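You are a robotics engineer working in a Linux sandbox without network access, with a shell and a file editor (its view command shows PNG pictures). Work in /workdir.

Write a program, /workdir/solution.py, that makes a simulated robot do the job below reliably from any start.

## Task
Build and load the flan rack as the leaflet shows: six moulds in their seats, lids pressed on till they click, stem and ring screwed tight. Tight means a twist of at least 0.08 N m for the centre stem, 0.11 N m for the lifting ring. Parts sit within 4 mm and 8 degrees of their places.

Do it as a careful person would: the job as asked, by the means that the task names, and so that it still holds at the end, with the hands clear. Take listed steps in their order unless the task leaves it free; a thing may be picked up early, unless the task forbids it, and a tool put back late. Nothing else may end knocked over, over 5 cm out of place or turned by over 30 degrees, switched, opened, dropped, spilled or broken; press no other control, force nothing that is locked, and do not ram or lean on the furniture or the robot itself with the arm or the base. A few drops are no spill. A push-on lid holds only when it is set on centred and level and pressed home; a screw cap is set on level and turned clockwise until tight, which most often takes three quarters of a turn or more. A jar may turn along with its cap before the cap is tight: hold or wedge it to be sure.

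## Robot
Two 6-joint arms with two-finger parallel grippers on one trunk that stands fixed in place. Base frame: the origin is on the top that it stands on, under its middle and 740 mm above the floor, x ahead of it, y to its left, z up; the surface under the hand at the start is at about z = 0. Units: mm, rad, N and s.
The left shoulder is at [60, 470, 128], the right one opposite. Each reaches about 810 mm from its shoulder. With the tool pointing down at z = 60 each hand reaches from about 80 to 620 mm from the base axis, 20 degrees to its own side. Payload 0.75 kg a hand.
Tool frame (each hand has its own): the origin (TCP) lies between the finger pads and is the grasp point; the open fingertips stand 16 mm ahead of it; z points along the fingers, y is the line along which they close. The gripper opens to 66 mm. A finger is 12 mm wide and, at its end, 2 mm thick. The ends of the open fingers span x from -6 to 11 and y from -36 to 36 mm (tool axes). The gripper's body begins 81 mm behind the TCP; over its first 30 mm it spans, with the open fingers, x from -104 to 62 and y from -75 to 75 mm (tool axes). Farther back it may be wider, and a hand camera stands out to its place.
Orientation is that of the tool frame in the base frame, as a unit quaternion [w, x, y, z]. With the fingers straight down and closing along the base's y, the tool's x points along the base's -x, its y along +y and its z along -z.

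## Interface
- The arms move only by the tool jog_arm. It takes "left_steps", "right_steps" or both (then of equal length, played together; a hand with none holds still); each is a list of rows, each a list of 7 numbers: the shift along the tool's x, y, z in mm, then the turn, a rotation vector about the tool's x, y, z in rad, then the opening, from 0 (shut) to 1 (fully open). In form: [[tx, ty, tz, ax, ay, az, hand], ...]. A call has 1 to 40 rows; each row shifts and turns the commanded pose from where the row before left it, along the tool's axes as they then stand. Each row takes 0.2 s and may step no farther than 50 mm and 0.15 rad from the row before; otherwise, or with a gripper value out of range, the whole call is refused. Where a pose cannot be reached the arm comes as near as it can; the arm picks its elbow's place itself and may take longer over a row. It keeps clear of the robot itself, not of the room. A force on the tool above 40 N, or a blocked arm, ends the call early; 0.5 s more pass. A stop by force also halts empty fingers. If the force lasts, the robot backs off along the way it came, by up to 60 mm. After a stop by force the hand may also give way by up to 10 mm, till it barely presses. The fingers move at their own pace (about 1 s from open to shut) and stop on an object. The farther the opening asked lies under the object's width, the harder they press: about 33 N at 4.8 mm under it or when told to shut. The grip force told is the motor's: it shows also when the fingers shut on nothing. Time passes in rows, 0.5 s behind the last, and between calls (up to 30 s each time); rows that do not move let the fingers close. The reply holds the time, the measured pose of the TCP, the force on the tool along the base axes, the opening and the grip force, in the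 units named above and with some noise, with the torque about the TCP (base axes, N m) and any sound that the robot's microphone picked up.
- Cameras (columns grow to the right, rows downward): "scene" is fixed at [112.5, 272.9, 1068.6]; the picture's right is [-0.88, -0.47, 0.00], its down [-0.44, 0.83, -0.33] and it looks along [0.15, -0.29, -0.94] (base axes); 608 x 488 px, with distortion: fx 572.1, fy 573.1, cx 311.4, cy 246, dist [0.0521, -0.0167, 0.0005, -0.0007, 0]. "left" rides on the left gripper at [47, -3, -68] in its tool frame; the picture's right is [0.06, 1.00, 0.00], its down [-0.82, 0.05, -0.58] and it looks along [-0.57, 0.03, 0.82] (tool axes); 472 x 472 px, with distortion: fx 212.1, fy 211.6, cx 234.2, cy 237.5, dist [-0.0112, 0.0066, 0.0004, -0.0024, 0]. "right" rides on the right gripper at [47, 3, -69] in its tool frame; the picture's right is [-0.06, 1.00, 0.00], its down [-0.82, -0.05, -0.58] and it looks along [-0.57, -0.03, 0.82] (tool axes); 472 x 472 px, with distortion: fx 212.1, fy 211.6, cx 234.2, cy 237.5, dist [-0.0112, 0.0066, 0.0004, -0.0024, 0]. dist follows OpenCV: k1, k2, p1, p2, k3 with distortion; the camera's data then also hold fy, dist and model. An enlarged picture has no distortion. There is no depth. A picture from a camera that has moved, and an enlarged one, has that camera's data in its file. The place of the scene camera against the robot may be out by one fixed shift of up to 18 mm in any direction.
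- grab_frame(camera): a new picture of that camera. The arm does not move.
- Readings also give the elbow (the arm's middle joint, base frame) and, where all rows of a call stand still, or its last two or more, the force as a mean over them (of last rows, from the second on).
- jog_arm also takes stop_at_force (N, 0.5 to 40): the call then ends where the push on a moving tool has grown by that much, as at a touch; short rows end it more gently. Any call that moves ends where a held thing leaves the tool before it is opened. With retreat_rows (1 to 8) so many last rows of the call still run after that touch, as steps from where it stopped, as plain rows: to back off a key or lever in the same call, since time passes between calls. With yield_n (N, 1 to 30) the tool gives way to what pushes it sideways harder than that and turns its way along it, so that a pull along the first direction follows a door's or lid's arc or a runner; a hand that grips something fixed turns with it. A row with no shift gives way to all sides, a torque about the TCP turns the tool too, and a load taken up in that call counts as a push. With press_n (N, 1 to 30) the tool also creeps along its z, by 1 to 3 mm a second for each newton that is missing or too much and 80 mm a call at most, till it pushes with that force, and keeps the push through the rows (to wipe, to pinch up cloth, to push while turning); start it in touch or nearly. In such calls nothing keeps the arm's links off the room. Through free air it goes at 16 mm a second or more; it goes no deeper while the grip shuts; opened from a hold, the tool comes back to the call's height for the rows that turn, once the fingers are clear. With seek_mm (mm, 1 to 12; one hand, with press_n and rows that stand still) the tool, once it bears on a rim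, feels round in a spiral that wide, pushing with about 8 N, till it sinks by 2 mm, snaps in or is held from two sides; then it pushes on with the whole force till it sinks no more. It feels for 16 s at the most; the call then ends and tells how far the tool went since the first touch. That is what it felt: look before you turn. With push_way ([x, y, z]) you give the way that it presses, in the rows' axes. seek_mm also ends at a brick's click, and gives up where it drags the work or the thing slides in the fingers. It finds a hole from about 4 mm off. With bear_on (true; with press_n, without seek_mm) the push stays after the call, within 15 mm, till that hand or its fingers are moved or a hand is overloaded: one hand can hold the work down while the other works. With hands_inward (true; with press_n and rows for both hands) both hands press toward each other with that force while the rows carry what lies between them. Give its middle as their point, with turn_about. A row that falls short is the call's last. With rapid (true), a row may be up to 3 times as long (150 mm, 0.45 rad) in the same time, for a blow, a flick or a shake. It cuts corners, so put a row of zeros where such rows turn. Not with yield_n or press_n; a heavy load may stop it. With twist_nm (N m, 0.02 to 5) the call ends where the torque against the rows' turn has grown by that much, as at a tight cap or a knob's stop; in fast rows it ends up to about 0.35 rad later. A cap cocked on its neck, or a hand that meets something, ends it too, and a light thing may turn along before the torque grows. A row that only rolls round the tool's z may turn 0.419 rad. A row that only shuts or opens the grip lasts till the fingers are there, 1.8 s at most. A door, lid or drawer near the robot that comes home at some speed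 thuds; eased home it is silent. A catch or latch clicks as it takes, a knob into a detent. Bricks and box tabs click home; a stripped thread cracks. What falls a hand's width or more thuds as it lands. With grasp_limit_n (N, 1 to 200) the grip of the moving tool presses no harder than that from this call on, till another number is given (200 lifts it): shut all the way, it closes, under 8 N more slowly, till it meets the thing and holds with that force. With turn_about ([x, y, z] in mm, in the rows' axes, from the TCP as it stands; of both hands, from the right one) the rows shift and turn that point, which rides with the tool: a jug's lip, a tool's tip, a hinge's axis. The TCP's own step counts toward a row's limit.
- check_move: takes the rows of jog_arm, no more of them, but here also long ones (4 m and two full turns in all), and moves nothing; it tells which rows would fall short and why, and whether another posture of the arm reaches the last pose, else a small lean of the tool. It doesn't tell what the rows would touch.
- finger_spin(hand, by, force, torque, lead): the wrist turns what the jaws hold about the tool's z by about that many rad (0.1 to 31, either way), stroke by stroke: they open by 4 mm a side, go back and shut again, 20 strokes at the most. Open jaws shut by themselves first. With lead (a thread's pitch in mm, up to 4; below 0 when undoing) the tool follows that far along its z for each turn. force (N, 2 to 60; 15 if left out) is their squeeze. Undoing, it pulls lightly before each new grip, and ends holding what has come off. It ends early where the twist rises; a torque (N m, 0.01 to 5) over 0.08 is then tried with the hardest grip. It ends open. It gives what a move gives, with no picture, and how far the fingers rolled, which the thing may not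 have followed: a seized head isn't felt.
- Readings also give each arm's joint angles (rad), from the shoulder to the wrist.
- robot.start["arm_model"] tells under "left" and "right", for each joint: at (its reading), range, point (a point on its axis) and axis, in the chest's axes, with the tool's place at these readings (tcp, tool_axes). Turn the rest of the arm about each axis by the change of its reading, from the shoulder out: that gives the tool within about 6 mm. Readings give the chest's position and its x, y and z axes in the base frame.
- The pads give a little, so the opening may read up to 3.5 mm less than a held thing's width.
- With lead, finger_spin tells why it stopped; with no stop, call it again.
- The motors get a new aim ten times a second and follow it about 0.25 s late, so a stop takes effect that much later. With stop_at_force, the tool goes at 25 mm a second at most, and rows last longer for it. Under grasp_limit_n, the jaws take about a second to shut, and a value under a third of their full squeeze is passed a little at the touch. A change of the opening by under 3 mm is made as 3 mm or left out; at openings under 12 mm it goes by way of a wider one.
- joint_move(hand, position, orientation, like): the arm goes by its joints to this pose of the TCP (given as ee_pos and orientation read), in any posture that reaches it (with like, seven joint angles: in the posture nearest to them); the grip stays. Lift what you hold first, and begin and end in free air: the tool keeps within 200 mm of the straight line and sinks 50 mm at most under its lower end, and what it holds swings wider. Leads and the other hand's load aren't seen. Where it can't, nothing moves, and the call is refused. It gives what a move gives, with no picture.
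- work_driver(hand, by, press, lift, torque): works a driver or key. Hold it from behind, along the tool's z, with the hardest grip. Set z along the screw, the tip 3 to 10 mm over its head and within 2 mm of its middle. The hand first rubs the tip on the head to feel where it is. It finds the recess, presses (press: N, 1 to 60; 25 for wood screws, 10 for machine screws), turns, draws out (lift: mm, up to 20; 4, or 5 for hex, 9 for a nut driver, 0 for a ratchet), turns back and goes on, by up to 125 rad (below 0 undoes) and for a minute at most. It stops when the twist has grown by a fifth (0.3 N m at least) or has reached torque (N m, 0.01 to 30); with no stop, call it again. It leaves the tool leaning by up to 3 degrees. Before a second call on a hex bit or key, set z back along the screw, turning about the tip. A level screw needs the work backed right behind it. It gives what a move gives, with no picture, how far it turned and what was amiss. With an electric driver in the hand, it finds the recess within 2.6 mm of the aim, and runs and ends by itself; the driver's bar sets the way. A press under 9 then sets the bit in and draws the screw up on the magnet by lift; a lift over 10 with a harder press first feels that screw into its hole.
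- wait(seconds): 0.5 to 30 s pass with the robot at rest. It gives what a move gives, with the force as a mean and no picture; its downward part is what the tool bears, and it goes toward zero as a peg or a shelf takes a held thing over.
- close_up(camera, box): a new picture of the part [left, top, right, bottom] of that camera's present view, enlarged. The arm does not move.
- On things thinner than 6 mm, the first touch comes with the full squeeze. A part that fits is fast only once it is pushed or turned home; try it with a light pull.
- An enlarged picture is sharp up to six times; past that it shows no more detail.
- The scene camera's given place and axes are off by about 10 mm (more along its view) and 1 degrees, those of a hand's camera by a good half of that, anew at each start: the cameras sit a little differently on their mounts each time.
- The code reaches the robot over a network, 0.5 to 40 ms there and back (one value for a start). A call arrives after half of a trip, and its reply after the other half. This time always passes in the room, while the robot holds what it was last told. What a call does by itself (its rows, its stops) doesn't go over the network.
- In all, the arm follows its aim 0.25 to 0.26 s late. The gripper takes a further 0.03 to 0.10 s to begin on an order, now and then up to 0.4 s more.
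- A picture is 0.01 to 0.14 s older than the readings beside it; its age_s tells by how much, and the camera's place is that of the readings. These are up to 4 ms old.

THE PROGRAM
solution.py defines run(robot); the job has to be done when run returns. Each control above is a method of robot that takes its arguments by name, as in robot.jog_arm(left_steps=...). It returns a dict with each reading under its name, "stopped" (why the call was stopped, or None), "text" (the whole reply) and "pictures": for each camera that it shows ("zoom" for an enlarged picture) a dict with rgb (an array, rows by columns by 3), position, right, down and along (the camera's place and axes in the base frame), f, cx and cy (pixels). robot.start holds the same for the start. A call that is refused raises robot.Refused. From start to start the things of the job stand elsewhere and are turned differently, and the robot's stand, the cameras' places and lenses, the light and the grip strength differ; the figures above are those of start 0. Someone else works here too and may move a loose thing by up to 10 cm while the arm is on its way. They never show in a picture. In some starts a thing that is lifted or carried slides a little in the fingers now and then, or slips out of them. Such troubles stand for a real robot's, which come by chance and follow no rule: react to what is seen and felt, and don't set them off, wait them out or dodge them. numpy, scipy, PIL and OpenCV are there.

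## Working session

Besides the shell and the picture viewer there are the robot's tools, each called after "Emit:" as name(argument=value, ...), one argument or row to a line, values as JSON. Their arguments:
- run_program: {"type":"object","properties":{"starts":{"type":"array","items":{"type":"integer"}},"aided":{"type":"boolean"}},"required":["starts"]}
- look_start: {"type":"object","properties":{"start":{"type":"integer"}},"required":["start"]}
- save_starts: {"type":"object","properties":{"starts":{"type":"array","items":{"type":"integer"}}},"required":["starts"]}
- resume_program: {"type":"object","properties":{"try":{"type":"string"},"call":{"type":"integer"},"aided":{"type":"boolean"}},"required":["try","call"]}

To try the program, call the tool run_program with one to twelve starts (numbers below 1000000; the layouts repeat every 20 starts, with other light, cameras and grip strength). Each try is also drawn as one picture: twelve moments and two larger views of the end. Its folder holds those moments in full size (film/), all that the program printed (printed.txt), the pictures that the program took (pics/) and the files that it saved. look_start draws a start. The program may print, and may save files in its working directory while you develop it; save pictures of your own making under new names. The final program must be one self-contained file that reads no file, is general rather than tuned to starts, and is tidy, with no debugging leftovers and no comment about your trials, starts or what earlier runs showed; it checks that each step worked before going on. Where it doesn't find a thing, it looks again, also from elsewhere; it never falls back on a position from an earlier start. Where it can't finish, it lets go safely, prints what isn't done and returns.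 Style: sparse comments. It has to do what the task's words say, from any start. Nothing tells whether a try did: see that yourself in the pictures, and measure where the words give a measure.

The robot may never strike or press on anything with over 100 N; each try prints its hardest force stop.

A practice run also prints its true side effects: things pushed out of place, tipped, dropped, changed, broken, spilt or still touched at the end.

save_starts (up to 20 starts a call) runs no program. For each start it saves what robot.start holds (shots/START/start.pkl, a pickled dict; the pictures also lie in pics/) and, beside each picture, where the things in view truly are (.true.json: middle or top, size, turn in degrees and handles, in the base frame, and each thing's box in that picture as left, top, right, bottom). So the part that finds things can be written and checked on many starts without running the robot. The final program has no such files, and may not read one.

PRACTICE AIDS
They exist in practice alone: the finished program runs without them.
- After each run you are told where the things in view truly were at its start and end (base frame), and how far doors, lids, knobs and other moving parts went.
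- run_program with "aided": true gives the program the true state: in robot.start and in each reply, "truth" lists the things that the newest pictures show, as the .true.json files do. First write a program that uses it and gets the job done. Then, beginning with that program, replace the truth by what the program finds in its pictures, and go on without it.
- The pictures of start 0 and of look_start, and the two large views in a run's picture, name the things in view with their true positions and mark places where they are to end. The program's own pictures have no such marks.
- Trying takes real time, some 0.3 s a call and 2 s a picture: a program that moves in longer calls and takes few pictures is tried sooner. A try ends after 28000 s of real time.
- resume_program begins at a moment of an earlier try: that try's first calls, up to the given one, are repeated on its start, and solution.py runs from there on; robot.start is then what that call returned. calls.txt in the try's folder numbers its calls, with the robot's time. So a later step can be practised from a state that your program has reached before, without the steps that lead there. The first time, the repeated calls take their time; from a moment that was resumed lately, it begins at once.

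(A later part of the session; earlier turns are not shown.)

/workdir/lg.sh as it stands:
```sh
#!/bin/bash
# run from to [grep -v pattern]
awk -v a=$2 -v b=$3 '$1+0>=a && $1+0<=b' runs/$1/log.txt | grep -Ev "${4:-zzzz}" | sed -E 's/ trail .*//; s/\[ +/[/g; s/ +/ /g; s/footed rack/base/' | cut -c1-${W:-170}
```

Emit:
run_program(
  starts=[300,301,302,303,304,305,306,307,308,309,310,311],
)

```text
start 300: the program ran to its end; ended at 1613 s after 1011 calls; force stops 1, the hardest at 40 N; side effects: none; picture: runs/034_start300/film.png
truly, at the start (base frame, mm): footed flan rack middle [307.0, 53.0, 15.0], turned 88.0 degrees; pillar middle [285.0, 190.0, 47.0], turned -90.0 degrees; pillar middle [375.0, 190.0, 47.0], turned -90.0 degrees; pillar middle [465.0, 190.0, 47.0], turned -90.0 degrees; upper flan rack middle [402.0, -151.0, 20.0], turned -96.0 degrees; flan mould middle [280.0, 365.0, 28.0], turned -90.0 degrees; flan mould middle [264.0, 267.0, 28.0], turned 45.0 degrees; flan mould middle [375.0, 365.0, 28.0], turned -90.0 degrees; flan mould middle [375.0, 277.0, 28.0], turned -90.0 degrees; flan mould middle [470.0, 365.0, 28.0], turned -90.0 degrees; flan mould middle [470.0, 277.0, 28.0], turned -90.0 degrees; stem sleeve middle [374.0, -266.0, 25.0], turned -169.0 degrees; mould lid middle [302.0, -377.0, 19.0], turned -87.0 degrees; mould lid middle [307.0, -467.0, 19.0], turned -87.0 degrees; mould lid middle [381.0, -329.0, 19.0], turned 86.0 degrees; mould lid middle [402.0, -463.0, 19.0], turned -87.0 degrees
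truly, at the end (base frame, mm): footed flan rack middle [213.0, -4.0, 15.0], turned 89.0 degrees; pillar middle [249.0, 55.0, 54.0], turned 165.0 degrees; pillar middle [144.0, -3.0, 54.0], turned -134.0 degrees; pillar middle [246.0, -65.0, 54.0], turned -121.0 degrees; upper flan rack middle [213.0, -5.0, 96.0], turned -32.0 degrees; flan mould middle [261.0, -7.0, 108.0], turned 58.0 degrees; flan mould middle [192.0, 37.0, 108.0], turned -151.0 degrees; stem sleeve middle [213.0, -4.0, 125.0], turned -126.0 degrees; mould lid middle [259.0, -4.0, 62.0], turned -65.0 degrees; mould lid middle [261.0, -7.0, 134.0], turned -119.0 degrees; mould lid middle [192.0, 37.0, 134.0], turned -133.0 degrees; mould lid middle [189.0, -44.0, 134.0], turned -61.0 degrees; centre stem middle [213.0, -4.0, 85.0], turned -40.0 degrees; lifting ring middle [213.0, -4.0, 168.0], turned 146.0 degrees; flan rack board middle [375.0, 285.0, 4.0], turned -90.0 degrees; flan rack board middle [398.0, -381.0, 9.0], turned -87.0 degrees
the left arm can't get there: looking again
the left arm can't get there: looking again
the left arm can't get there: looking again
the left arm can't get there: looking again
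DONE

start 301: the program ran to its end; ended at 1666 s after 1011 calls; force stops 0; side effects: none; picture: runs/034_start301/film.png
truly, at the start (base frame, mm): footed flan rack middle [228.0, 24.0, 15.0], turned 170.0 degrees; pillar middle [225.0, 228.0, 47.0], turned -91.0 degrees; pillar middle [315.0, 228.0, 47.0], turned -91.0 degrees; pillar middle [405.0, 227.0, 47.0], turned -91.0 degrees; upper flan rack middle [424.0, -6.0, 20.0], turned -90.0 degrees; flan mould middle [222.0, 403.0, 28.0], turned -91.0 degrees; flan mould middle [221.0, 315.0, 28.0], turned -91.0 degrees; flan mould middle [317.0, 403.0, 28.0], turned -91.0 degrees; flan mould middle [316.0, 315.0, 28.0], turned -91.0 degrees; flan mould middle [412.0, 402.0, 28.0], turned -91.0 degrees; flan mould middle [411.0, 314.0, 28.0], turned -91.0 degrees; stem sleeve middle [315.0, -195.0, 9.0], turned 171.0 degrees; mould lid middle [253.0, -325.0, 19.0], turned -95.0 degrees; mould lid middle [246.0, -415.0, 19.0], turned -95.0 degrees; mould lid middle [348.0, -333.0, 19.0], turned -95.0 degrees; mould lid middle [340.0, -422.0, 19.0], turned -95.0 degrees
truly, at the end (base frame, mm): footed flan rack middle [218.0, -1.0, 15.0], turned -136.0 degrees; pillar middle [238.0, 65.0, 55.0], turned 176.0 degrees; pillar middle [151.0, -18.0, 55.0], turned 26.0 degrees; pillar middle [266.0, -51.0, 55.0], turned -140.0 degrees; upper flan rack middle [219.0, -2.0, 96.0], turned -16.0 degrees; flan mould middle [186.0, 31.0, 108.0], turned -124.0 degrees; flan mould middle [206.0, -47.0, 108.0], turned 125.0 degrees; flan mould middle [205.0, -46.0, 36.0], turned -5.0 degrees; flan mould middle [264.0, 9.0, 108.0], turned 13.0 degrees; stem sleeve middle [218.0, -1.0, 125.0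], turned -45.0 degrees; mould lid middle [205.0, -46.0, 62.0], turned -23.0 degrees; mould lid middle [206.0, -47.0, 134.0], turned -9.0 degrees; mould lid middle [186.0, 31.0, 134.0], turned -151.0 degrees; mould lid middle [264.0, 9.0, 134.0], turned -33.0 degrees; lifting ring middle [218.0, -1.0, 168.0], turned -145.0 degrees; flan rack board middle [347.0, -341.0, 9.0], turned -95.0 degrees
the sleeve doesn't go into its place: looking again
the mould is not in its place: looking again
the left arm was stopped: stopped in row 1 (left hand): the held thing left the tool; the commanded pose is now the measured one: looking again
DONE

start 302: the program ran to its end; ended at 1402 s after 853 calls; force stops 0; side effects: none; picture: runs/034_start302/film.png
truly, at the start (base frame, mm): footed flan rack middle [261.0, 39.0, 15.0], turned 83.0 degrees; pillar middle [285.0, 240.0, 47.0], turned -90.0 degrees; pillar middle [375.0, 240.0, 47.0], turned -90.0 degrees; pillar middle [465.0, 240.0, 47.0], turned -90.0 degrees; upper flan rack middle [457.0, -75.0, 20.0], turned -93.0 degrees; flan mould middle [275.0, 430.0, 28.0], turned 6.0 degrees; flan mould middle [272.0, 308.0, 28.0], turned -45.0 degrees; flan mould middle [375.0, 415.0, 28.0], turned -90.0 degrees; flan mould middle [375.0, 327.0, 28.0], turned -90.0 degrees; flan mould middle [470.0, 415.0, 28.0], turned -90.0 degrees; flan mould middle [470.0, 327.0, 28.0], turned -90.0 degrees; stem sleeve middle [532.0, -197.0, 17.0], turned -147.0 degrees; mould lid middle [299.0, -338.0, 19.0], turned -86.0 degrees; mould lid middle [159.0, -192.0, 11.0], turned 115.0 degrees; mould lid middle [393.0, -331.0, 19.0], turned -86.0 degrees; mould lid middle [381.0, -438.0, 19.0], turned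 -119.0 degrees
truly, at the end (base frame, mm): footed flan rack middle [206.0, -1.0, 15.0], turned 91.0 degrees; pillar middle [241.0, 59.0, 54.0], turned 161.0 degrees; pillar middle [138.0, -2.0, 54.0], turned -150.0 degrees; pillar middle [242.0, -60.0, 54.0], turned -98.0 degrees; upper flan rack middle [207.0, 0.0, 96.0], turned -29.0 degrees; flan mould middle [183.0, 39.0, 108.0], turned -56.0 degrees; flan mould middle [253.0, -1.0, 108.0], turned 108.0 degrees; stem sleeve middle [207.0, 0.0, 125.0], turned -114.0 degrees; mould lid middle [253.0, -1.0, 62.0], turned -168.0 degrees; mould lid middle [183.0, 39.0, 134.0], turned -45.0 degrees; mould lid middle [253.0, -1.0, 134.0], turned 164.0 degrees; mould lid middle [184.0, -40.0, 134.0], turned -10.0 degrees; lifting ring middle [206.0, -1.0, 168.0], turned 55.0 degrees; flan rack board middle [394.0, -339.0, 9.0], turned -86.0 degrees; flan rack board middle [375.0, 335.0, 4.0], turned -90.0 degrees; cork trivet middle [457.0, -75.0, 4.0], turned -93.0 degrees
DONE

start 303: the program ran to its end; ended at 2089 s after 1352 calls; force stops 0; side effects: none; picture: runs/034_start303/film.png
truly, at the start (base frame, mm): footed flan rack middle [279.0, -85.0, 15.0], turned 175.0 degrees; pillar middle [285.0, 240.0, 47.0], turned -90.0 degrees; pillar middle [375.0, 240.0, 47.0], turned -90.0 degrees; pillar middle [465.0, 240.0, 47.0], turned -90.0 degrees; upper flan rack middle [465.0, -87.0, 20.0], turned -87.0 degrees; flan mould middle [298.0, 406.0, 28.0], turned 46.0 degrees; flan mould middle [262.0, 312.0, 28.0], turned 57.0 degrees; flan mould middle [375.0, 415.0, 28.0], turned -90.0 degrees; flan mould middle [375.0, 327.0, 28.0], turned -90.0 degrees; flan mould middle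 [470.0, 415.0, 28.0], turned -90.0 degrees; flan mould middle [470.0, 327.0, 28.0], turned -90.0 degrees; stem sleeve middle [447.0, -211.0, 25.0], turned -25.0 degrees; mould lid middle [136.0, -216.0, 11.0], turned 173.0 degrees; mould lid middle [280.0, -397.0, 19.0], turned -90.0 degrees; mould lid middle [375.0, -307.0, 19.0], turned -90.0 degrees; mould lid middle [415.0, -438.0, 17.0], turned 143.0 degrees
truly, at the end (base frame, mm): footed flan rack middle [213.0, 4.0, 15.0], turned -148.0 degrees; pillar middle [245.0, 65.0, 55.0], turned 166.0 degrees; pillar middle [144.0, 1.0, 55.0], turned -133.0 degrees; pillar middle [250.0, -54.0, 55.0], turned -102.0 degrees; upper flan rack middle [213.0, 4.0, 96.0], turned -147.0 degrees; flan mould middle [259.0, 6.0, 108.0], turned -105.0 degrees; flan mould middle [188.0, 43.0, 36.0], turned 31.0 degrees; flan mould middle [187.0, 43.0, 108.0], turned -110.0 degrees; flan mould middle [191.0, -37.0, 36.0], turned -46.0 degrees; flan mould middle [192.0, -38.0, 108.0], turned 106.0 degrees; stem sleeve middle [213.0, 4.0, 125.0], turned 5.0 degrees; mould lid middle [188.0, 43.0, 62.0], turned 121.0 degrees; mould lid middle [259.0, 6.0, 134.0], turned -93.0 degrees; mould lid middle [187.0, 43.0, 134.0], turned 14.0 degrees; mould lid middle [192.0, -38.0, 134.0], turned 170.0 degrees; lifting ring middle [213.0, 4.0, 168.0], turned -166.0 degrees
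the upper rack doesn't go into its place: looking again
the left arm was stopped: stopped in row 6 (left hand): the held thing left the tool; the commanded pose is now the measured one: looking again
DONE

start 304: the program ran to its end; ended at 1548 s after 936 calls; force stops 0; side effects: none; picture: runs/034_start304/film.png
truly, at the start (base frame, mm): footed flan rack middle [264.0, 147.0, 15.0], turned -82.0 degrees; pillar middle [235.0, 290.0, 47.0], turned -90.0 degrees; pillar middle [325.0, 290.0, 47.0], turned -90.0 degrees; upper flan rack middle [374.0, -40.0, 20.0], turned -85.0 degrees; flan mould middle [212.0, 451.0, 28.0], turned 175.0 degrees; flan mould middle [230.0, 377.0, 28.0], turned -90.0 degrees; flan mould middle [325.0, 465.0, 28.0], turned -90.0 degrees; flan mould middle [325.0, 377.0, 28.0], turned -90.0 degrees; flan mould middle [420.0, 465.0, 28.0], turned -90.0 degrees; flan mould middle [420.0, 377.0, 28.0], turned -90.0 degrees; stem sleeve middle [447.0, -324.0, 25.0], turned -130.0 degrees; mould lid middle [252.0, -256.0, 19.0], turned -91.0 degrees; mould lid middle [250.0, -346.0, 19.0], turned -91.0 degrees; mould lid middle [347.0, -258.0, 19.0], turned -91.0 degrees; mould lid middle [338.0, -381.0, 19.0], turned 25.0 degrees; mould lid middle [442.0, -261.0, 19.0], turned -91.0 degrees
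truly, at the end (base frame, mm): footed flan rack middle [185.0, -1.0, 15.0], turned -30.0 degrees; pillar middle [220.0, 59.0, 54.0], turned 162.0 degrees; pillar middle [116.0, 0.0, 54.0], turned -1.0 degrees; pillar middle [219.0, -61.0, 54.0], turned -75.0 degrees; upper flan rack middle [185.0, -1.0, 96.0], turned -31.0 degrees; flan mould middle [161.0, 39.0, 108.0], turned 92.0 degrees; flan mould middle [230.0, -2.0, 108.0], turned 88.0 degrees; stem sleeve middle [185.0, -1.0, 125.0], turned -70.0 degrees; mould lid middle [162.0, -40.0, 62.0], turned -62.0 degrees; mould lid middle [162.0, 39.0, 62.0], turned 178.0 degrees; mould lid middle [231.0, -1.0, 62.0], turned 15.0 degrees; mould lid middle [161.0, 39.0, 134.0], turned 160.0 degrees; mould lid middle [162.0, -42.0, 134.0], turned -63.0 degrees; mould lid middle [230.0, -2.0, 134.0], turned -135.0 degrees; centre stem middle [185.0, -1.0, 85.0], turned -46.0 degrees; lifting ring middle [185.0, -1.0, 168.0], turned 172.0 degrees
the left arm was stopped: stopped in row 5 (left hand): the held thing left the tool; the commanded pose is now the measured one: looking again
DONE

start 305: the program ran to its end; ended at 1666 s after 960 calls; force stops 0; side effects: none; picture: runs/034_start305/film.png
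truly, at the start (base frame, mm): footed flan rack middle [225.0, 83.0, 15.0], turned -177.0 degrees; pillar middle [230.0, 277.0, 47.0], turned -92.0 degrees; pillar middle [320.0, 275.0, 47.0], turned -92.0 degrees; pillar middle [410.0, 272.0, 47.0], turned -92.0 degrees; upper flan rack middle [415.0, 7.0, 20.0], turned -93.0 degrees; flan mould middle [230.0, 452.0, 28.0], turned -92.0 degrees; flan mould middle [227.0, 364.0, 28.0], turned -92.0 degrees; flan mould middle [325.0, 450.0, 28.0], turned -92.0 degrees; flan mould middle [322.0, 362.0, 28.0], turned -92.0 degrees; flan mould middle [420.0, 447.0, 28.0], turned -92.0 degrees; flan mould middle [417.0, 359.0, 28.0], turned -92.0 degrees; stem sleeve middle [299.0, -191.0, 25.0], turned -117.0 degrees; mould lid middle [230.0, -278.0, 19.0], turned -86.0 degrees; mould lid middle [235.0, -368.0, 19.0], turned -86.0 degrees; mould lid middle [324.0, -272.0, 19.0], turned -86.0 degrees; mould lid middle [401.0, -360.0, 19.0], turned -87.0 degrees
truly, at the end (base frame, mm): footed flan rack middle [203.0, -4.0, 15.0], turned -151.0 degrees; pillar middle [239.0, 55.0, 54.0], turned 163.0 degrees; pillar middle [134.0, -4.0, 54.0], turned -2.0 degrees; pillar middle [237.0, -64.0, 54.0], turned -167.0 degrees; upper flan rack middle [204.0, -4.0, 96.0], turned -31.0 degrees; flan mould middle [181.0, 37.0, 108.0], turned -150.0 degrees; flan mould middle [250.0, -6.0, 108.0], turned 29.0 degrees; stem sleeve middle [203.0, -5.0, 125.0], turned -112.0 degrees; mould lid middle [250.0, -6.0, 134.0], turned 19.0 degrees; mould lid middle [181.0, 37.0, 134.0], turned -13.0 degrees; mould lid middle [180.0, -45.0, 134.0], turned 54.0 degrees; lifting ring middle [203.0, -4.0, 168.0], turned 48.0 degrees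; flan rack board middle [325.0, -280.0, 9.0], turned -87.0 degrees; flan rack board middle [323.0, 370.0, 4.0], turned -92.0 degrees; cork trivet middle [415.0, 7.0, 4.0], turned -93.0 degrees
the left arm was stopped: stopped in row 6 (left hand): the held thing left the tool; the commanded pose is now the measured one: looking again
the left arm was stopped: stopped in row 6 (left hand): the held thing left the tool; the commanded pose is now the measured one: looking again
DONE

start 306: the program ran to its end; ended at 1493 s after 917 calls; force stops 1, the hardest at 40 N; side effects: none; picture: runs/034_start306/film.png
truly, at the start (base frame, mm): footed flan rack middle [286.0, 25.0, 15.0], turned -76.0 degrees; pillar middle [285.0, 240.0, 47.0], turned -90.0 degrees; pillar middle [375.0, 240.0, 47.0], turned -90.0 degrees; pillar middle [465.0, 240.0, 47.0], turned -90.0 degrees; upper flan rack middle [468.0, -62.0, 20.0], turned -88.0 degrees; flan mould middle [280.0, 415.0, 28.0], turned -90.0 degrees; flan mould middle [298.0, 341.0, 28.0], turned -104.0 degrees; flan mould middle [375.0, 415.0, 28.0], turned -90.0 degrees; flan mould middle [375.0, 327.0, 28.0], turned -90.0 degrees; flan mould middle [470.0, 415.0, 28.0], turned -90.0 degrees; flan mould middle [470.0, 327.0, 28.0], turned -90.0 degrees; stem sleeve middle [422.0, -226.0, 25.0], turned -151.0 degrees; mould lid middle [271.0, -303.0, 19.0], turned -89.0 degrees; mould lid middle [271.0, -423.0, 19.0], turned -115.0 degrees; mould lid middle [438.0, -314.0, 19.0], turned -91.0 degrees; mould lid middle [406.0, -402.0, 19.0], turned 157.0 degrees
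truly, at the end (base frame, mm): footed flan rack middle [209.0, -10.0, 15.0], turned -31.0 degrees; pillar middle [244.0, 49.0, 54.0], turned 150.0 degrees; pillar middle [140.0, -8.0, 54.0], turned 0.0 degrees; pillar middle [242.0, -70.0, 54.0], turned -165.0 degrees; upper flan rack middle [208.0, -11.0, 96.0], turned -31.0 degrees; flan mould middle [186.0, 31.0, 108.0], turned -167.0 degrees; flan mould middle [255.0, -12.0, 108.0], turned 45.0 degrees; stem sleeve middle [208.0, -10.0, 125.0], turned -107.0 degrees; mould lid middle [255.0, -12.0, 134.0], turned 23.0 degrees; mould lid middle [183.0, -50.0, 134.0], turned -144.0 degrees; mould lid middle [255.0, -11.0, 62.0], turned -71.0 degrees; mould lid middle [186.0, 31.0, 134.0], turned 117.0 degrees; lifting ring middle [209.0, -10.0, 168.0], turned 172.0 degrees; flan rack board middle [366.0, -310.0, 9.0], turned -89.0 degrees; flan rack board middle [375.0, 335.0, 4.0], turned -90.0 degrees; cork trivet middle [468.0, -62.0, 4.0], turned -88.0 degrees
DONE

start 307: the program ran to its end; ended at 1598 s after 990 calls; force stops 0; side effects: none; picture: runs/034_start307/film.png
truly, at the start (base frame, mm): footed flan rack middle [286.0, 67.0, 15.0], turned -90.0 degrees; pillar middle [273.0, 235.0, 47.0], turned -94.0 degrees; pillar middle [363.0, 229.0, 47.0], turned -94.0 degrees; pillar middle [453.0, 223.0, 47.0], turned -94.0 degrees; upper flan rack middle [470.0, -63.0, 20.0], turned -88.0 degrees; flan mould middle [289.0, 399.0, 28.0], turned 1.0 degrees; flan mould middle [290.0, 312.0, 28.0], turned 47.0 degrees; flan mould middle [375.0, 403.0, 28.0], turned -94.0 degrees; flan mould middle [369.0, 316.0, 28.0], turned -94.0 degrees; flan mould middle [470.0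, 397.0, 28.0], turned -94.0 degrees; flan mould middle [464.0, 309.0, 28.0], turned -94.0 degrees; stem sleeve middle [426.0, -236.0, 25.0], turned -118.0 degrees; mould lid middle [295.0, -340.0, 19.0], turned -80.0 degrees; mould lid middle [311.0, -428.0, 19.0], turned -80.0 degrees; mould lid middle [388.0, -323.0, 19.0], turned -80.0 degrees; mould lid middle [398.0, -437.0, 19.0], turned -162.0 degrees
truly, at the end (base frame, mm): footed flan rack middle [198.0, -2.0, 15.0], turned -31.0 degrees; pillar middle [129.0, -1.0, 54.0], turned -79.0 degrees; pillar middle [232.0, -63.0, 54.0], turned -154.0 degrees; pillar middle [234.0, 57.0, 54.0], turned 139.0 degrees; upper flan rack middle [198.0, -3.0, 96.0], turned -31.0 degrees; flan mould middle [175.0, 38.0, 36.0], turned -50.0 degrees; flan mould middle [173.0, -43.0, 36.0], turned 91.0 degrees; flan mould middle [173.0, -44.0, 108.0], turned -78.0 degrees; flan mould middle [244.0, -4.0, 108.0], turned 135.0 degrees; flan mould middle [176.0, 37.0, 108.0], turned -154.0 degrees; stem sleeve middle [198.0, -2.0, 125.0], turned 16.0 degrees; mould lid middle [173.0, -44.0, 134.0], turned 70.0 degrees; mould lid middle [173.0, -43.0, 62.0], turned -46.0 degrees; mould lid middle [176.0, 37.0, 134.0], turned -99.0 degrees; mould lid middle [244.0, -4.0, 134.0], turned -18.0 degrees; lifting ring middle [198.0, -2.0, 168.0], turned 167.0 degrees
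the mould is not where it was: looking again
the right arm was stopped: stopped in row 4 (right hand): the held thing left the tool; the commanded pose is now the measured one: looking again
the sleeve doesn't go into its place: looking again
the left arm was stopped: stopped in row 6 (left hand): the held thing left the tool; the commanded pose is now the measured one: looking again
DONE

start 308: the program ran to its end; ended at 1729 s after 1073 calls; force stops 0; side effects: none; picture: runs/034_start308/film.png
truly, at the start (base frame, mm): footed flan rack middle [262.0, 105.0, 15.0], turned 171.0 degrees; pillar middle [285.0, 290.0, 47.0], turned -90.0 degrees; pillar middle [375.0, 290.0, 47.0], turned -90.0 degrees; pillar middle [465.0, 290.0, 47.0], turned -90.0 degrees; upper flan rack middle [464.0, -22.0, 20.0], turned -95.0 degrees; flan mould middle [280.0, 465.0, 28.0], turned -90.0 degrees; flan mould middle [280.0, 377.0, 28.0], turned -90.0 degrees; flan mould middle [375.0, 465.0, 28.0], turned -90.0 degrees; flan mould middle [375.0, 377.0, 28.0], turned -90.0 degrees; flan mould middle [470.0, 465.0, 28.0], turned -90.0 degrees; flan mould middle [470.0, 377.0, 28.0], turned -90.0 degrees; stem sleeve middle [342.0, -143.0, 25.0], turned -123.0 degrees; mould lid middle [275.0, -250.0, 19.0], turned -88.0 degrees; mould lid middle [278.0, -385.0, 17.0], turned -37.0 degrees; mould lid middle [355.0, -280.0, 19.0], turned 21.0 degrees; mould lid middle [384.0, -374.0, 18.0], turned 75.0 degrees
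truly, at the end (base frame, mm): footed flan rack middle [212.0, -6.0, 15.0], turned -150.0 degrees; pillar middle [246.0, 54.0, 54.0], turned 151.0 degrees; pillar middle [142.0, -6.0, 54.0], turned -149.0 degrees; pillar middle [246.0, -65.0, 55.0], turned -45.0 degrees; upper flan rack middle [212.0, -6.0, 96.0], turned -150.0 degrees; flan mould middle [190.0, 35.0, 108.0], turned -165.0 degrees; flan mould middle [258.0, -6.0, 108.0], turned 43.0 degrees; stem sleeve middle [212.0, -5.0, 125.0], turned -123.0 degrees; mould lid middle [188.0, -46.0, 62.0], turned -102.0 degrees; mould lid middle [189.0, -45.0, 134.0], turned 7.0 degrees; mould lid middle [188.0, 34.0, 62.0], turned -8.0 degrees; mould lid middle [190.0, 35.0, 134.0], turned 148.0 degrees; mould lid middle [257.0, -6.0, 62.0], turned 46.0 degrees; mould lid middle [258.0, -6.0, 134.0], turned 70.0 degrees; centre stem middle [212.0, -6.0, 85.0], turned -48.0 degrees; lifting ring middle [212.0, -6.0, 168.0], turned 177.0 degrees
the mould is not where it was: looking again
the upper rack doesn't go into its place: looking again
DONE

start 309: the program ran to its end; ended at 1743 s after 1093 calls; force stops 0; side effects: none; picture: runs/034_start309/film.png
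truly, at the start (base frame, mm): footed flan rack middle [286.0, 42.0, 15.0], turned -70.0 degrees; pillar middle [285.0, 240.0, 47.0], turned -90.0 degrees; pillar middle [375.0, 240.0, 47.0], turned -90.0 degrees; pillar middle [465.0, 240.0, 47.0], turned -90.0 degrees; upper flan rack middle [460.0, -80.0, 20.0], turned -90.0 degrees; flan mould middle [292.0, 431.0, 28.0], turned 34.0 degrees; flan mould middle [271.0, 308.0, 28.0], turned -162.0 degrees; flan mould middle [375.0, 415.0, 28.0], turned -90.0 degrees; flan mould middle [375.0, 327.0, 28.0], turned -90.0 degrees; flan mould middle [470.0, 415.0, 28.0], turned -90.0 degrees; flan mould middle [470.0, 327.0, 28.0], turned -90.0 degrees; stem sleeve middle [420.0, -187.0, 17.0], turned -66.0 degrees; mould lid middle [158.0, -237.0, 11.0], turned -174.0 degrees; mould lid middle [280.0, -397.0, 19.0], turned -90.0 degrees; mould lid middle [375.0, -307.0, 19.0], turned -90.0 degrees; mould lid middle [375.0, -397.0, 19.0], turned -90.0 degrees
truly, at the end (base frame, mm): footed flan rack middle [185.0, -6.0, 15.0], turned -28.0 degrees; pillar middle [116.0, -8.0, 55.0], turned 16.0 degrees; pillar middle [222.0, -64.0, 55.0], turned 141.0 degrees; upper flan rack middle [186.0, -6.0, 96.0], turned -148.0 degrees; flan mould middle [231.0, -4.0, 108.0], turned -129.0 degrees; flan mould middle [161.0, 33.0, 36.0], turned 157.0 degrees; flan mould middle [160.0, 33.0, 108.0], turned -102.0 degrees; stem sleeve middle [186.0, -5.0, 125.0], turned -29.0 degrees; mould lid middle [164.0, -47.0, 62.0], turned -12.0 degrees; mould lid middle [161.0, 33.0, 62.0], turned 154.0 degrees; mould lid middle [231.0, -4.0, 134.0], turned 36.0 degrees; mould lid middle [165.0, -48.0, 134.0], turned -12.0 degrees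; mould lid middle [160.0, 33.0, 134.0], turned -47.0 degrees; centre stem middle [185.0, -6.0, 85.0], turned -38.0 degrees; lifting ring middle [185.0, -6.0, 168.0], turned -165.0 degrees; flan rack board middle [375.0, 335.0, 4.0], turned -90.0 degrees
the left arm was stopped: stopped in row 6 (left hand): the held thing left the tool; the commanded pose is now the measured one: looking again
the upper rack doesn't go into its place: looking again
DONE

start 310: the program ran to its end; ended at 1631 s after 1041 calls; force stops 0; side effects: none; picture: runs/034_start310/film.png
truly, at the start (base frame, mm): footed flan rack middle [216.0, 108.0, 15.0], turned -2.0 degrees; pillar middle [235.0, 290.0, 47.0], turned -90.0 degrees; pillar middle [325.0, 290.0, 47.0], turned -90.0 degrees; pillar middle [415.0, 290.0, 47.0], turned -90.0 degrees; upper flan rack middle [406.0, 7.0, 20.0], turned -94.0 degrees; flan mould middle [230.0, 465.0, 28.0], turned -90.0 degrees; flan mould middle [248.0, 397.0, 28.0], turned -7.0 degrees; flan mould middle [325.0, 465.0, 28.0], turned -90.0 degrees; flan mould middle [325.0, 377.0, 28.0], turned -90.0 degrees; flan mould middle [420.0, 465.0, 28.0], turned -90.0 degrees; flan mould middle [420.0, 377.0, 28.0], turned -90.0 degrees; stem sleeve middle [499.0, -366.0, 9.0], turned 91.0 degrees; mould lid middle [231.0, -258.0, 19.0], turned -88.0 degrees; mould lid middle [235.0, -348.0, 19.0], turned -88.0 degrees; mould lid middle [326.0, -254.0, 19.0], turned -88.0 degrees; mould lid middle [339.0, -392.0, 16.0], turned 120.0 degrees
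truly, at the end (base frame, mm): footed flan rack middle [208.0, 2.0, 15.0], turned -30.0 degrees; pillar middle [243.0, 61.0, 54.0], turned 162.0 degrees; pillar middle [139.0, 2.0, 54.0], turned 0.0 degrees; pillar middle [243.0, -58.0, 54.0], turned -57.0 degrees; upper flan rack middle [208.0, 1.0, 96.0], turned -30.0 degrees; flan mould middle [185.0, 40.0, 108.0], turned -167.0 degrees; flan mould middle [254.0, 0.0, 108.0], turned 30.0 degrees; stem sleeve middle [208.0, 2.0, 125.0], turned 142.0 degrees; mould lid middle [185.0, 41.0, 62.0], turned 169.0 degrees; mould lid middle [185.0, 40.0, 134.0], turned 101.0 degrees; mould lid middle [254.0, 0.0, 134.0], turned -15.0 degrees; mould lid middle [186.0, -39.0, 134.0], turned -17.0 degrees; centre stem middle [209.0, 2.0, 85.0], turned -60.0 degrees; lifting ring middle [209.0, 2.0, 168.0], turned 50.0 degrees; flan rack board middle [326.0, -262.0, 9.0], turned -88.0 degrees; flan rack board middle [325.0, 385.0, 4.0], turned -90.0 degrees
the lid doesn't go into its place: looking again
DONE

start 311: the program ran to its end; ended at 1406 s after 778 calls; force stops 0; side effects: none; picture: runs/034_start311/film.png
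truly, at the start (base frame, mm): footed flan rack middle [239.0, 85.0, 15.0], turned -91.0 degrees; pillar middle [235.0, 290.0, 47.0], turned -90.0 degrees; pillar middle [325.0, 290.0, 47.0], turned -90.0 degrees; pillar middle [415.0, 290.0, 47.0], turned -90.0 degrees; upper flan rack middle [410.0, -30.0, 20.0], turned -90.0 degrees; flan mould middle [236.0, 473.0, 28.0], turned -4.0 degrees; flan mould middle [230.0, 377.0, 28.0], turned -90.0 degrees; flan mould middle [325.0, 465.0, 28.0], turned -90.0 degrees; flan mould middle [325.0, 377.0, 28.0], turned -90.0 degrees; flan mould middle [420.0, 465.0, 28.0], turned -90.0 degrees; flan mould middle [420.0, 377.0, 28.0], turned -90.0 degrees; stem sleeve middle [467.0, -127.0, 9.0], turned -3.0 degrees; mould lid middle [64.0, -191.0, 11.0], turned -91.0 degrees; mould lid middle [239.0, -339.0, 19.0], turned -92.0 degrees; mould lid middle [375.0, -261.0, 19.0], turned 155.0 degrees; mould lid middle [328.0, -362.0, 19.0], turned 50.0 degrees
truly, at the end (base frame, mm): footed flan rack middle [218.0, -5.0, 15.0], turned -153.0 degrees; pillar middle [248.0, -68.0, 54.0], turned -110.0 degrees; pillar middle [256.0, 52.0, 54.0], turned 134.0 degrees; pillar middle [149.0, -1.0, 54.0], turned -3.0 degrees; upper flan rack middle [217.0, -6.0, 96.0], turned -34.0 degrees; flan mould middle [228.0, 478.0, 32.0], turned 1.0 degrees; flan mould middle [325.0, 465.0, 28.0], turned -90.0 degrees; flan mould middle [420.0, 465.0, 28.0], turned -90.0 degrees; stem sleeve middle [218.0, -6.0, 125.0], turned 144.0 degrees; mould lid middle [241.0, -344.0, 19.0], turned -91.0 degrees; mould lid middle [330.0, -365.0, 19.0], turned 51.0 degrees; mould lid middle [430.0, -349.0, 19.0], turned -91.0 degrees; lifting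 ring middle [218.0, -5.0, 168.0], turned 168.0 degrees; flan rack board middle [325.0, 385.0, 4.0], turned -90.0 degrees; flan rack board middle [337.0, -264.0, 9.0], turned -91.0 degrees; yellow t-shirt middle [608.0, 484.0, 36.0], its own corners (two of the hem, then the upper outer ends) [[529.0, 479.0, 5.0], [601.0, 489.0, 5.0], [657.0, 386.0, 5.0], [553.0, 561.0, 5.0]], the middle of its top edge [692.0, 462.0, 9.0], 20% lying open
the footed rack is not where it was: looking again
the left arm was stopped: stopped in row 6 (left hand): the held thing left the tool; the commanded pose is now the measured one: looking again
the hand is kept from the mould: looking again
the hand is kept from the mould: looking again
the hand is kept from the mould: looking again
the hand is kept from the mould: looking again
the hand is kept from the mould: looking again
core.Trouble: the hand is kept from the mould
```

```bash
cd /workdir; grep -n "TROUBLE" runs/034_start311/log.txt | cut -c1-140; n=$(grep "held thing left" runs/034_start311/log.txt | head -1 | awk '{print $1}'); W=170 ./lg.sh 034_start311 $((n-8)) $((n+62)) 'stands' | cut -c1-175
```

```text
124: 120 TROUBLE Trouble('the footed rack is not where it was')
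671: 695 TROUBLE Trouble('the left arm was stopped: stopped in row 6 (left hand): the held thing left the tool; the commanded pose is now th
697: 724 TROUBLE Trouble('the hand is kept from the mould')
710: 735 TROUBLE Trouble('the hand is kept from the mould')
722: 746 TROUBLE Trouble('the hand is kept from the mould')
733: 757 TROUBLE Trouble('the hand is kept from the mould')
745: 768 TROUBLE Trouble('the hand is kept from the mould')
756: 778 TROUBLE Trouble('the hand is kept from the mould')
 687 travel left [227.9 476.7 99.5] t167.2 y12 miss [3.2 -5.3 -2.8] room 23 t=1206
 688 refit mould 0.59/433 [228.4 476.9 9.6] t0.2 y-0 moved [0.7 0.5 -0.6] [0.2 -0.1 0.0]
 689 lower left [228.5 477.1 77.9] miss [4.4 -4.3 1.4] [-1.4 -0.2 -0.1]
 690 refit mould 0.59/432 [228.2 476.6 9.4] t0.2 y-0 moved [-0.2 -0.2 -0.2] [0.0 0.1 -0.0]
 691 lower left [228.4 476.8 53.7] miss [0.6 0.1 -0.0] [-0.1 0.0 -0.3]
 693 lift left [0.0 0.0 34.0] miss [-0.1 -0.9 3.0]
 694 held mould 0.61/412 pad [3.0 0.2 8.8] axis [-12.6 -0.1] moved [0.3 0.3 -0.3] [-0.0 -0.2 0.1] open 50.0
 694 yaw 225.0 0.14020761757858308
 695 > jog_arm {} [223.4, 387.7, 101.3] [-1.3, -0.5, 0.1] [0.03, 0.03, 0.05] 0.0 stopped in row 6 (left hand): the held thing left the tool; the commanded pose is now the
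 695 TROUBLE Trouble('the left arm was stopped: stopped in row 6 (left hand): the held thing left the tool; the commanded pose is now the measured one')
 698 lift left [0.0 0.0 70.0] miss [-3.1 3.3 6.0]
 699 travel left [212.6 17.5 226.7] t164.0 y-72 miss [3.2 3.4 -4.1] room 19 t=1226
 700 refit upper rack 0.67/703 [216.8 -2.6 84.8] t0.0 y57 moved [0.5 0.3 0.3] [0.0 0.0 -1.2]
 702 travel left [120.0 220.0 215.0] t180.0 y0 miss [2.9 0.5 -2.1] room 30 t=1230
 705 travel left [240.0 170.0 215.0] t180.0 y0 miss [-2.6 0.5 -3.8] room 30 t=1232
 708 travel left [380.0 210.0 215.0] t172.0 y0 miss [-2.6 3.0 -3.2] room 30 t=1234
 711 travel left [380.0 420.0 215.0] t172.0 y0 miss [1.1 -2.2 -1.6] room 30 t=1236
 714 travel left [230.0 400.0 215.0] t180.0 y0 miss [2.5 2.0 -0.5] room 30 t=1239
 716 find mould [221.3 460.3 31.3] 80 0.5 234
 717 travel left [212.5 482.5 181.1] t172.0 y4 miss [-0.5 -1.7 2.3] room 30 t=1270
 718 refit mould 0.54/421 [221.7 461.2 30.2] t80.8 y-173 moved [0.0 -0.0 -0.0] [0.0 -0.0 -0.0]
 718 survey left 
 719 travel left [217.7 501.9 88.0] t149.2 y96 miss [3.3 -1.4 1.1] room 14 t=1277
 720 refit mould 0.54/408 [222.7 462.2 30.3] t80.8 y-173 moved [1.0 1.0 0.0] [-0.0 -0.0 0.0]
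 721 lower left [218.7 502.8 67.0] miss [-3.0 -2.8 2.7] [0.1 1.4 -0.8]
 722 refit mould 0.56/405 [222.7 462.2 30.1] t80.7 y-173 moved [0.0 0.0 -0.1] [0.1 0.0 0.0]
 723 > jog_arm {} [228.5, 505.4, 53.2] [1.4, 1.1, 3.2] [-0.04, 0.07, -0.02] 66.0 left hand out of reach, approached as far as the arm can: row 6 (row 6: the arm would mee
 723 lower left [218.7 502.9 42.9] miss [0.3 0.3 10.6] [-0.1 -0.0 0.3]
 724 > jog_arm {} [226.7, 502.7, 56.5] [0.2, 1.3, 3.5] [-0.04, 0.07, -0.04] 66.0 left hand out of reach, approached as far as the arm can: row 6 (row 6: the arm would mee
 724 lower left [218.7 502.9 42.9] miss [-1.6 -2.3 13.9] [-0.9 0.2 -0.1]
 724 TROUBLE Trouble('the hand is kept from the mould')
 725 > jog_arm {} [225.7, 501.5, 56.0] [2.2, 3.7, 1.7] [0.0, 0.03, -0.08] 66.0 left hand out of reach, approached as far as the arm can: row 1 (row 1: the arm would meet 
 727 lift left [0.0 0.0 70.0] miss [2.1 2.1 1.2]
 728 travel left [218.9 0.3 229.1] t172.0 y-72 miss [3.8 3.6 -9.7] room 14 t=1297
 729 refit upper rack 0.67/680 [216.9 -2.8 84.9] t0.0 y57 moved [0.1 -0.2 0.4] [0.0 0.0 -0.0]
 730 travel left [219.1 498.6 90.5] t149.3 y-84 miss [0.6 2.0 13.6] room 18 t=1304
 731 refit mould 0.53/435 [222.6 462.5 30.5] t80.8 y-173 moved [-0.1 0.3 0.4] [-0.0 -0.0 0.0]
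 732 lower left [219.0 498.9 69.8] miss [-4.4 -1.6 -1.9] [-0.2 1.0 -0.9]
 733 refit mould 0.61/425 [223.0 462.8 30.1] t80.8 y-173 moved [0.3 0.3 -0.4] [-0.1 -0.0 -0.0]
 734 > jog_arm {} [228.4, 500.5, 54.9] [-0.8, 1.8, 2.8] [-0.04, 0.1, -0.02] 66.0 left hand out of reach, approached as far as the arm can: row 6 (row 6: the arm would mee
 734 lower left [219.4 499.2 45.4] miss [-0.5 -0.7 9.7] [0.1 0.3 0.7]
 735 > jog_arm {} [226.1, 498.1, 67.4] [0.3, 0.3, 2.4] [-0.03, 0.1, -0.05] 66.0 left hand out of reach, approached as far as the arm can: row 5 (row 5: the arm would meet
 735 lower left [219.4 499.2 45.4] miss [-3.0 -2.8 22.1] [-1.0 0.8 0.7]
 735 TROUBLE Trouble('the hand is kept from the mould')
 736 > jog_arm {} [226.1, 498.0, 67.3] [0.7, 0.6, 1.5] [-0.02, 0.08, -0.03] 66.0 left hand out of reach, approached as far as the arm can: row 1 (row 1: the arm would mee
 738 lift left [0.0 0.0 70.0] miss [5.7 2.8 0.4]
 739 travel left [219.0 0.1 229.1] t172.0 y-72 miss [5.8 2.9 -19.9] room 10 t=1319
 740 refit upper rack 0.68/663 [216.9 -3.4 85.0] t0.0 y57 moved [0.1 -0.6 0.5] [-0.0 -0.0 0.0]
 742 travel left [218.9 503.4 87.8] t149.2 y96 miss [1.4 2.9 7.6] room 17 t=1330
 743 refit mould 0.53/408 [222.4 462.1 30.3] t80.8 y-173 moved [-0.5 -0.7 0.2] [0.1 0.0 -0.0]
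 744 > jog_arm {} [223.6, 498.6, 70.7] [0.0, 0.3, 3.2] [-0.04, 0.14, 0.02] 66.0 left hand out of reach, approached as far as the arm can: row 6 (row 6: the arm would meet
 744 lower left [218.4 502.7 67.1] miss [-4.7 -5.7 3.8] [-0.9 1.5 -0.1]
 745 refit mould 0.56/404 [222.8 462.4 30.1] t80.8 y-173 moved [0.3 0.3 -0.2] [0.0 0.0 -0.0]
 746 > jog_arm {} [222.4, 502.4, 67.2] [1.1, -0.8, 2.5] [-0.08, 0.07, 0.0] 66.0 left hand out of reach, approached as far as the arm can: row 4 (row 4: the arm would meet
 746 lower left [218.8 503.0 42.9] miss [-6.2 -2.3 24.6] [-1.0 1.7 0.1]
 746 TROUBLE Trouble('the hand is kept from the mould')
 749 lift left [0.0 0.0 70.0] miss [1.5 1.5 25.3]
 750 travel left [219.1 -0.5 229.3] t172.0 y-72 miss [7.9 6.6 -17.7] room 8 t=1346
 751 refit upper rack 0.67/664 [216.8 -3.0 84.9] t0.0 y57 moved [-0.1 0.4 0.4] [0.0 -0.0 -0.1]
 752 travel left [219.2 498.7 90.4] t149.2 y-84 miss [-2.4 8.6 18.3] room 19 t=1353
 753 refit mould 0.55/436 [222.5 462.4 30.3] t80.8 y-173 moved [-0.3 0.0 0.2] [-0.0 -0.0 0.0]
 754 lower left [218.9 498.7 69.6] miss [-2.1 0.5 -0.6] [0.0 0.4 1.7]
 755 refit mould 0.58/425 [222.6 462.7 30.3] t80.8 y-173 moved [0.1 0.3 0.0] [-0.0 0.0 -0.0]
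 756 > jog_arm {} [227.9, 501.3, 55.8] [0.0, 1.7, 3.0] [-0.03, 0.11, -0.02] 66.0 left hand out of reach, approached as far as the arm can: row 6 (row 6: the arm would mee
 756 lower left [219.0 499.0 45.6] miss [-0.6 0.2 10.3] [0.3 0.1 0.9]
 757 lower left [219.0 499.0 45.6] miss [-1.5 -1.7 14.1] [0.2 0.4 0.6]
 757 TROUBLE Trouble('the hand is kept from the mould')
```

```bash
cd /workdir; for s in 300 306; do echo == $s; grep -n -i "TROUBLE\|force on\|above 40\|stopped in" runs/034_start$s/log.txt | grep -v twist | cut -c1-260; done
```

```text
== 300
723: 748 TROUBLE Unreachable("the left arm can't get there")
728: 752 TROUBLE Unreachable("the left arm can't get there")
750: 776 TROUBLE Unreachable("the left arm can't get there")
752: 778 TROUBLE Unreachable("the left arm can't get there")
943: 955   > jog_arm {} [260.8, -9.9, 152.9] [-0.9, 1.2, 2.5] [-0.11, 0.06, -0.05] 12.6 stops so far: 1, the hardest at 40 N | stopped in row 2 (right hand): the force on the tool passed its limit at 40 N (the readings are from after the stop); the commanded p
== 306
391: 392   > jog_arm {} [189.1, 27.1, 79.7] [0.2, -0.8, 3.2] [0.0, -0.04, 0.01] 12.6 stops so far: 1, the hardest at 40 N | stopped in row 2 (right hand): the force on the tool passed its limit at 40 N (the readings are from after the stop); the commanded pose
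```

```bash
cd /workdir; grep "^ 723\|^ 734" runs/034_start311/log.txt | cut -c1-600; cat src/f_chain.py; grep -h "out of reach" runs/03*/log.txt | sed 's/.*approached as far as the arm can//' | sed 's/[0-9.]\+/N/g' | cut -c1-140 | sort | uniq -c | sort -rn | head
```

```text
 723   > jog_arm {} [228.5, 505.4, 53.2] [1.4, 1.1, 3.2] [-0.04, 0.07, -0.02] 66.0 left hand out of reach, approached as far as the arm can: row 6 (row 6: the arm would meet the robot's body; short by 4.0 mm and 0.0 rad)
 723 lower left [218.7 502.9  42.9] miss [ 0.3  0.3 10.6] [-0.1 -0.0  0.3] trail [ -1.8  26.0  17.9  -0.1 -21.5 -19.7]
 734   > jog_arm {} [228.4, 500.5, 54.9] [-0.8, 1.8, 2.8] [-0.04, 0.1, -0.02] 66.0 left hand out of reach, approached as far as the arm can: row 6 (row 6: the arm would meet the robot's body; short by 5.0 mm and 0.0 rad)
 734 lower left [219.4 499.2  45.4] miss [-0.5 -0.7  9.7] [0.1 0.3 0.7] trail [ -3.2  60.1  32.7  23.2 -30.0 -28.9]


# ---------------------------------------------------------------- kinematics

JOINTS = [0, 1, 3, 4, 5, 6]
WRIST = -200 * UP  # in the tool's frame
# How far off the readings may be: joint zeros, sag, foot, camera place and camera axes.
ERROR_SPREAD = np.r_[1.0 * DEG, 0.5 * DEG, 0.5 * DEG, [2.5 * DEG] * 3, [0.4 * DEG] * 3, 30, 30, 4, [5] * 3, [0.5 * DEG] * 3]
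SIGHTING_SPREAD = np.array([0.25, 0.25, 0.3, 0.003, 0.003, 0.002])


def reported_pose(reading, side):
    w, x, y, z = reading[side + "_orientation"]
    return Pose(reading[side + "_ee_pos"], Rotation.from_quat([x, y, z, w]).as_matrix())


class Chain:
    """One arm's geometry, as the readings have it and with the errors that calibration finds."""

    def __init__(self, start, side):
        model = start["arm_model"][side]
        chest = np.array(start["chest position"], float)
        self.home = np.array(model["at"])[JOINTS]
        self.limits = np.array(model["range"])[JOINTS]
        self.points = np.array(model["point"])[JOINTS] + chest
        self.axes = unit(np.array(model["axis"])[JOINTS])
        self.tool = Pose(model["tcp"] + chest, Rotation.from_matrix(np.array(model["tool_axes"]).T).as_matrix())
        self.shoulder = self.points[1]
        self.lens = View(start["pictures"][side])
        self.told_mount = self.tool.inv @ self.lens.told
        self.errors = np.zeros(len(ERROR_SPREAD))

    def told(self, q):
        """The tool's pose as the readings would give it, and its motion per joint."""
        R, p = np.eye(3), np.zeros(3)
        axes, points = np.zeros((6, 3)), np.zeros((6, 3))
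        for i in range(6):
            axes[i], points[i] = R @ self.axes[i], R @ self.points[i] + p
            turn = rot(axes[i] * (q[i] - self.home[i]))
            R, p = turn @ R, turn @ (p - points[i]) + points[i]
        tool = Pose(p, R) @ self.tool
        return tool, np.vstack([np.cross(axes, tool.p - points).T, axes.T])

    def true(self, q, errors=None):
        errors = self.errors if errors is None else errors
        bent = q + errors[:6]
        bent[[1, 2, 4]] -= errors[6:9] * self.told(q)[1][2, [1, 2, 4]] / 500
        tool, motion = self.told(bent)
        return tool + errors[9:12], motion

    def mount(self, errors=None):
        return self.told_mount.moved((self.errors if errors is None else errors)[12:])

    def refine(self, pose, q):
        """Sharpens the coarse joint readings with the finer reading of the pose."""
        told, motion = self.told(q)
        weighted = motion.T * ([1 / 0.05 ** 2] * 3 + [1 / 0.0005 ** 2] * 3)
        return q + np.linalg.solve(weighted @ motion + np.eye(6) / 0.003 ** 2, weighted @ pose.minus(told))

    def solve(self, goal, q):
        for _ in range(16):
            pose, motion = self.true(q)
            miss = goal.minus(pose)
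            if norm(miss[:3]) < 0.01 and norm(miss[3:]) < 5e-5:
                return q
            step = np.linalg.solve(motion + 1e-9 * np.eye(6), miss)
            q = q + step * min(1, 0.4 / np.abs(step).max())
        return None

    def reach(self, goal, margin=1):
        """Joint angles for a true pose, with the elbow up and room to spare, or None."""
        if norm(goal(WRIST) - self.shoulder) > 630:
            return None
        turn = wrap(bearing(goal(WRIST) - self.shoulder) - bearing(self.tool.p - self.shoulder))
        q = np.array([self.home[0] + turn * self.axes[0][2], 0.3, 1.2, 0, 1.4, 0])
        seed = self.true(q)[0]
        q[5] = rotvec(goal.R.T @ (swing(seed.axis, goal.axis) @ seed.R))[2] * -1
        q = self.solve(goal, q)
        if q is None:
            return None
        q[5] = wrap(q[5])
        return q if self.spare(q) > 0.02 + 0.1 * margin else None

    def elbow(self, wrist):
        upper_arm, forearm = norm(self.points[2] - self.shoulder), norm(self.points[4] - self.points[2])
        span, out = norm(wrist - self.shoulder), unit(wrist - self.shoulder)
        along = (upper_arm ** 2 - forearm ** 2 + span ** 2) / (2 * span)
        return self.shoulder + along * out + np.sqrt(max(upper_arm ** 2 - along ** 2, 0)) * unit(UP - out[2] * out)

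    def spare(self, q):
        return np.r_[q - self.limits[:, 0], self.limits[:, 1] - q, q[2] - 0.3, 1.9 - abs(q[3]), q[4] - 0.15].min()

    def calibrate(self, sightings, fingers, known=None):
        """Finds the errors from the footed rack's and the fingers' poses in the camera; gives the rack's pose."""
        first = known or self.true(sightings[0][0])[0] @ self.mount() @ sightings[0][1]
        turns = [(self.true(q)[0] @ self.mount() @ seen).yaw - first.yaw for q, seen in sightings]
        turns = [turn - wrap(turn, TURN / 3) for turn in turns]

        def rack(x, turn=0.0):
            return level([*(first.p[:2] + x[:2]), 0], first.yaw + x[2] / 100 + turn)

        def misses(x):
            errors = x[3:] * ERROR_SPREAD
            mount = self.mount(errors)
            views = [(self.true(q, errors)[0] @ mount @ seen).minus(rack(x, turn)) / SIGHTING_SPREAD
                     for (q, seen), turn in zip(sightings, turns)]
            grip = (mount @ fingers).minus(Pose()) / [0.25, 0.2, 0.3, 0.02, 0.02, 0.004]
            return np.r_[np.ravel(views), grip, x[3:], x[:3] / (0.5 if known else 1000)]

        x = np.zeros(3 + len(ERROR_SPREAD))
        for tolerance in (100, 20, 8, 4, 3, 3, 3):
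            miss = misses(x)
            slopes = np.array([misses(x + step) - miss for step in np.eye(len(x)) / 1000]).T * 1000
            trust = 1 / np.hypot(1, miss / tolerance)
            trust[-len(x):] = 1
            x -= np.linalg.lstsq(slopes * trust[:, None], miss * trust, rcond=None)[0]
        self.errors = x[3:] * ERROR_SPREAD
        fitting = np.abs(misses(x)[:6 * len(sightings)]).reshape(-1, 6).max(1) < 6
        return rack(x), fitting
     15 : row N (row N: the arm would meet the robot's body; short by N mm and N rad)
```

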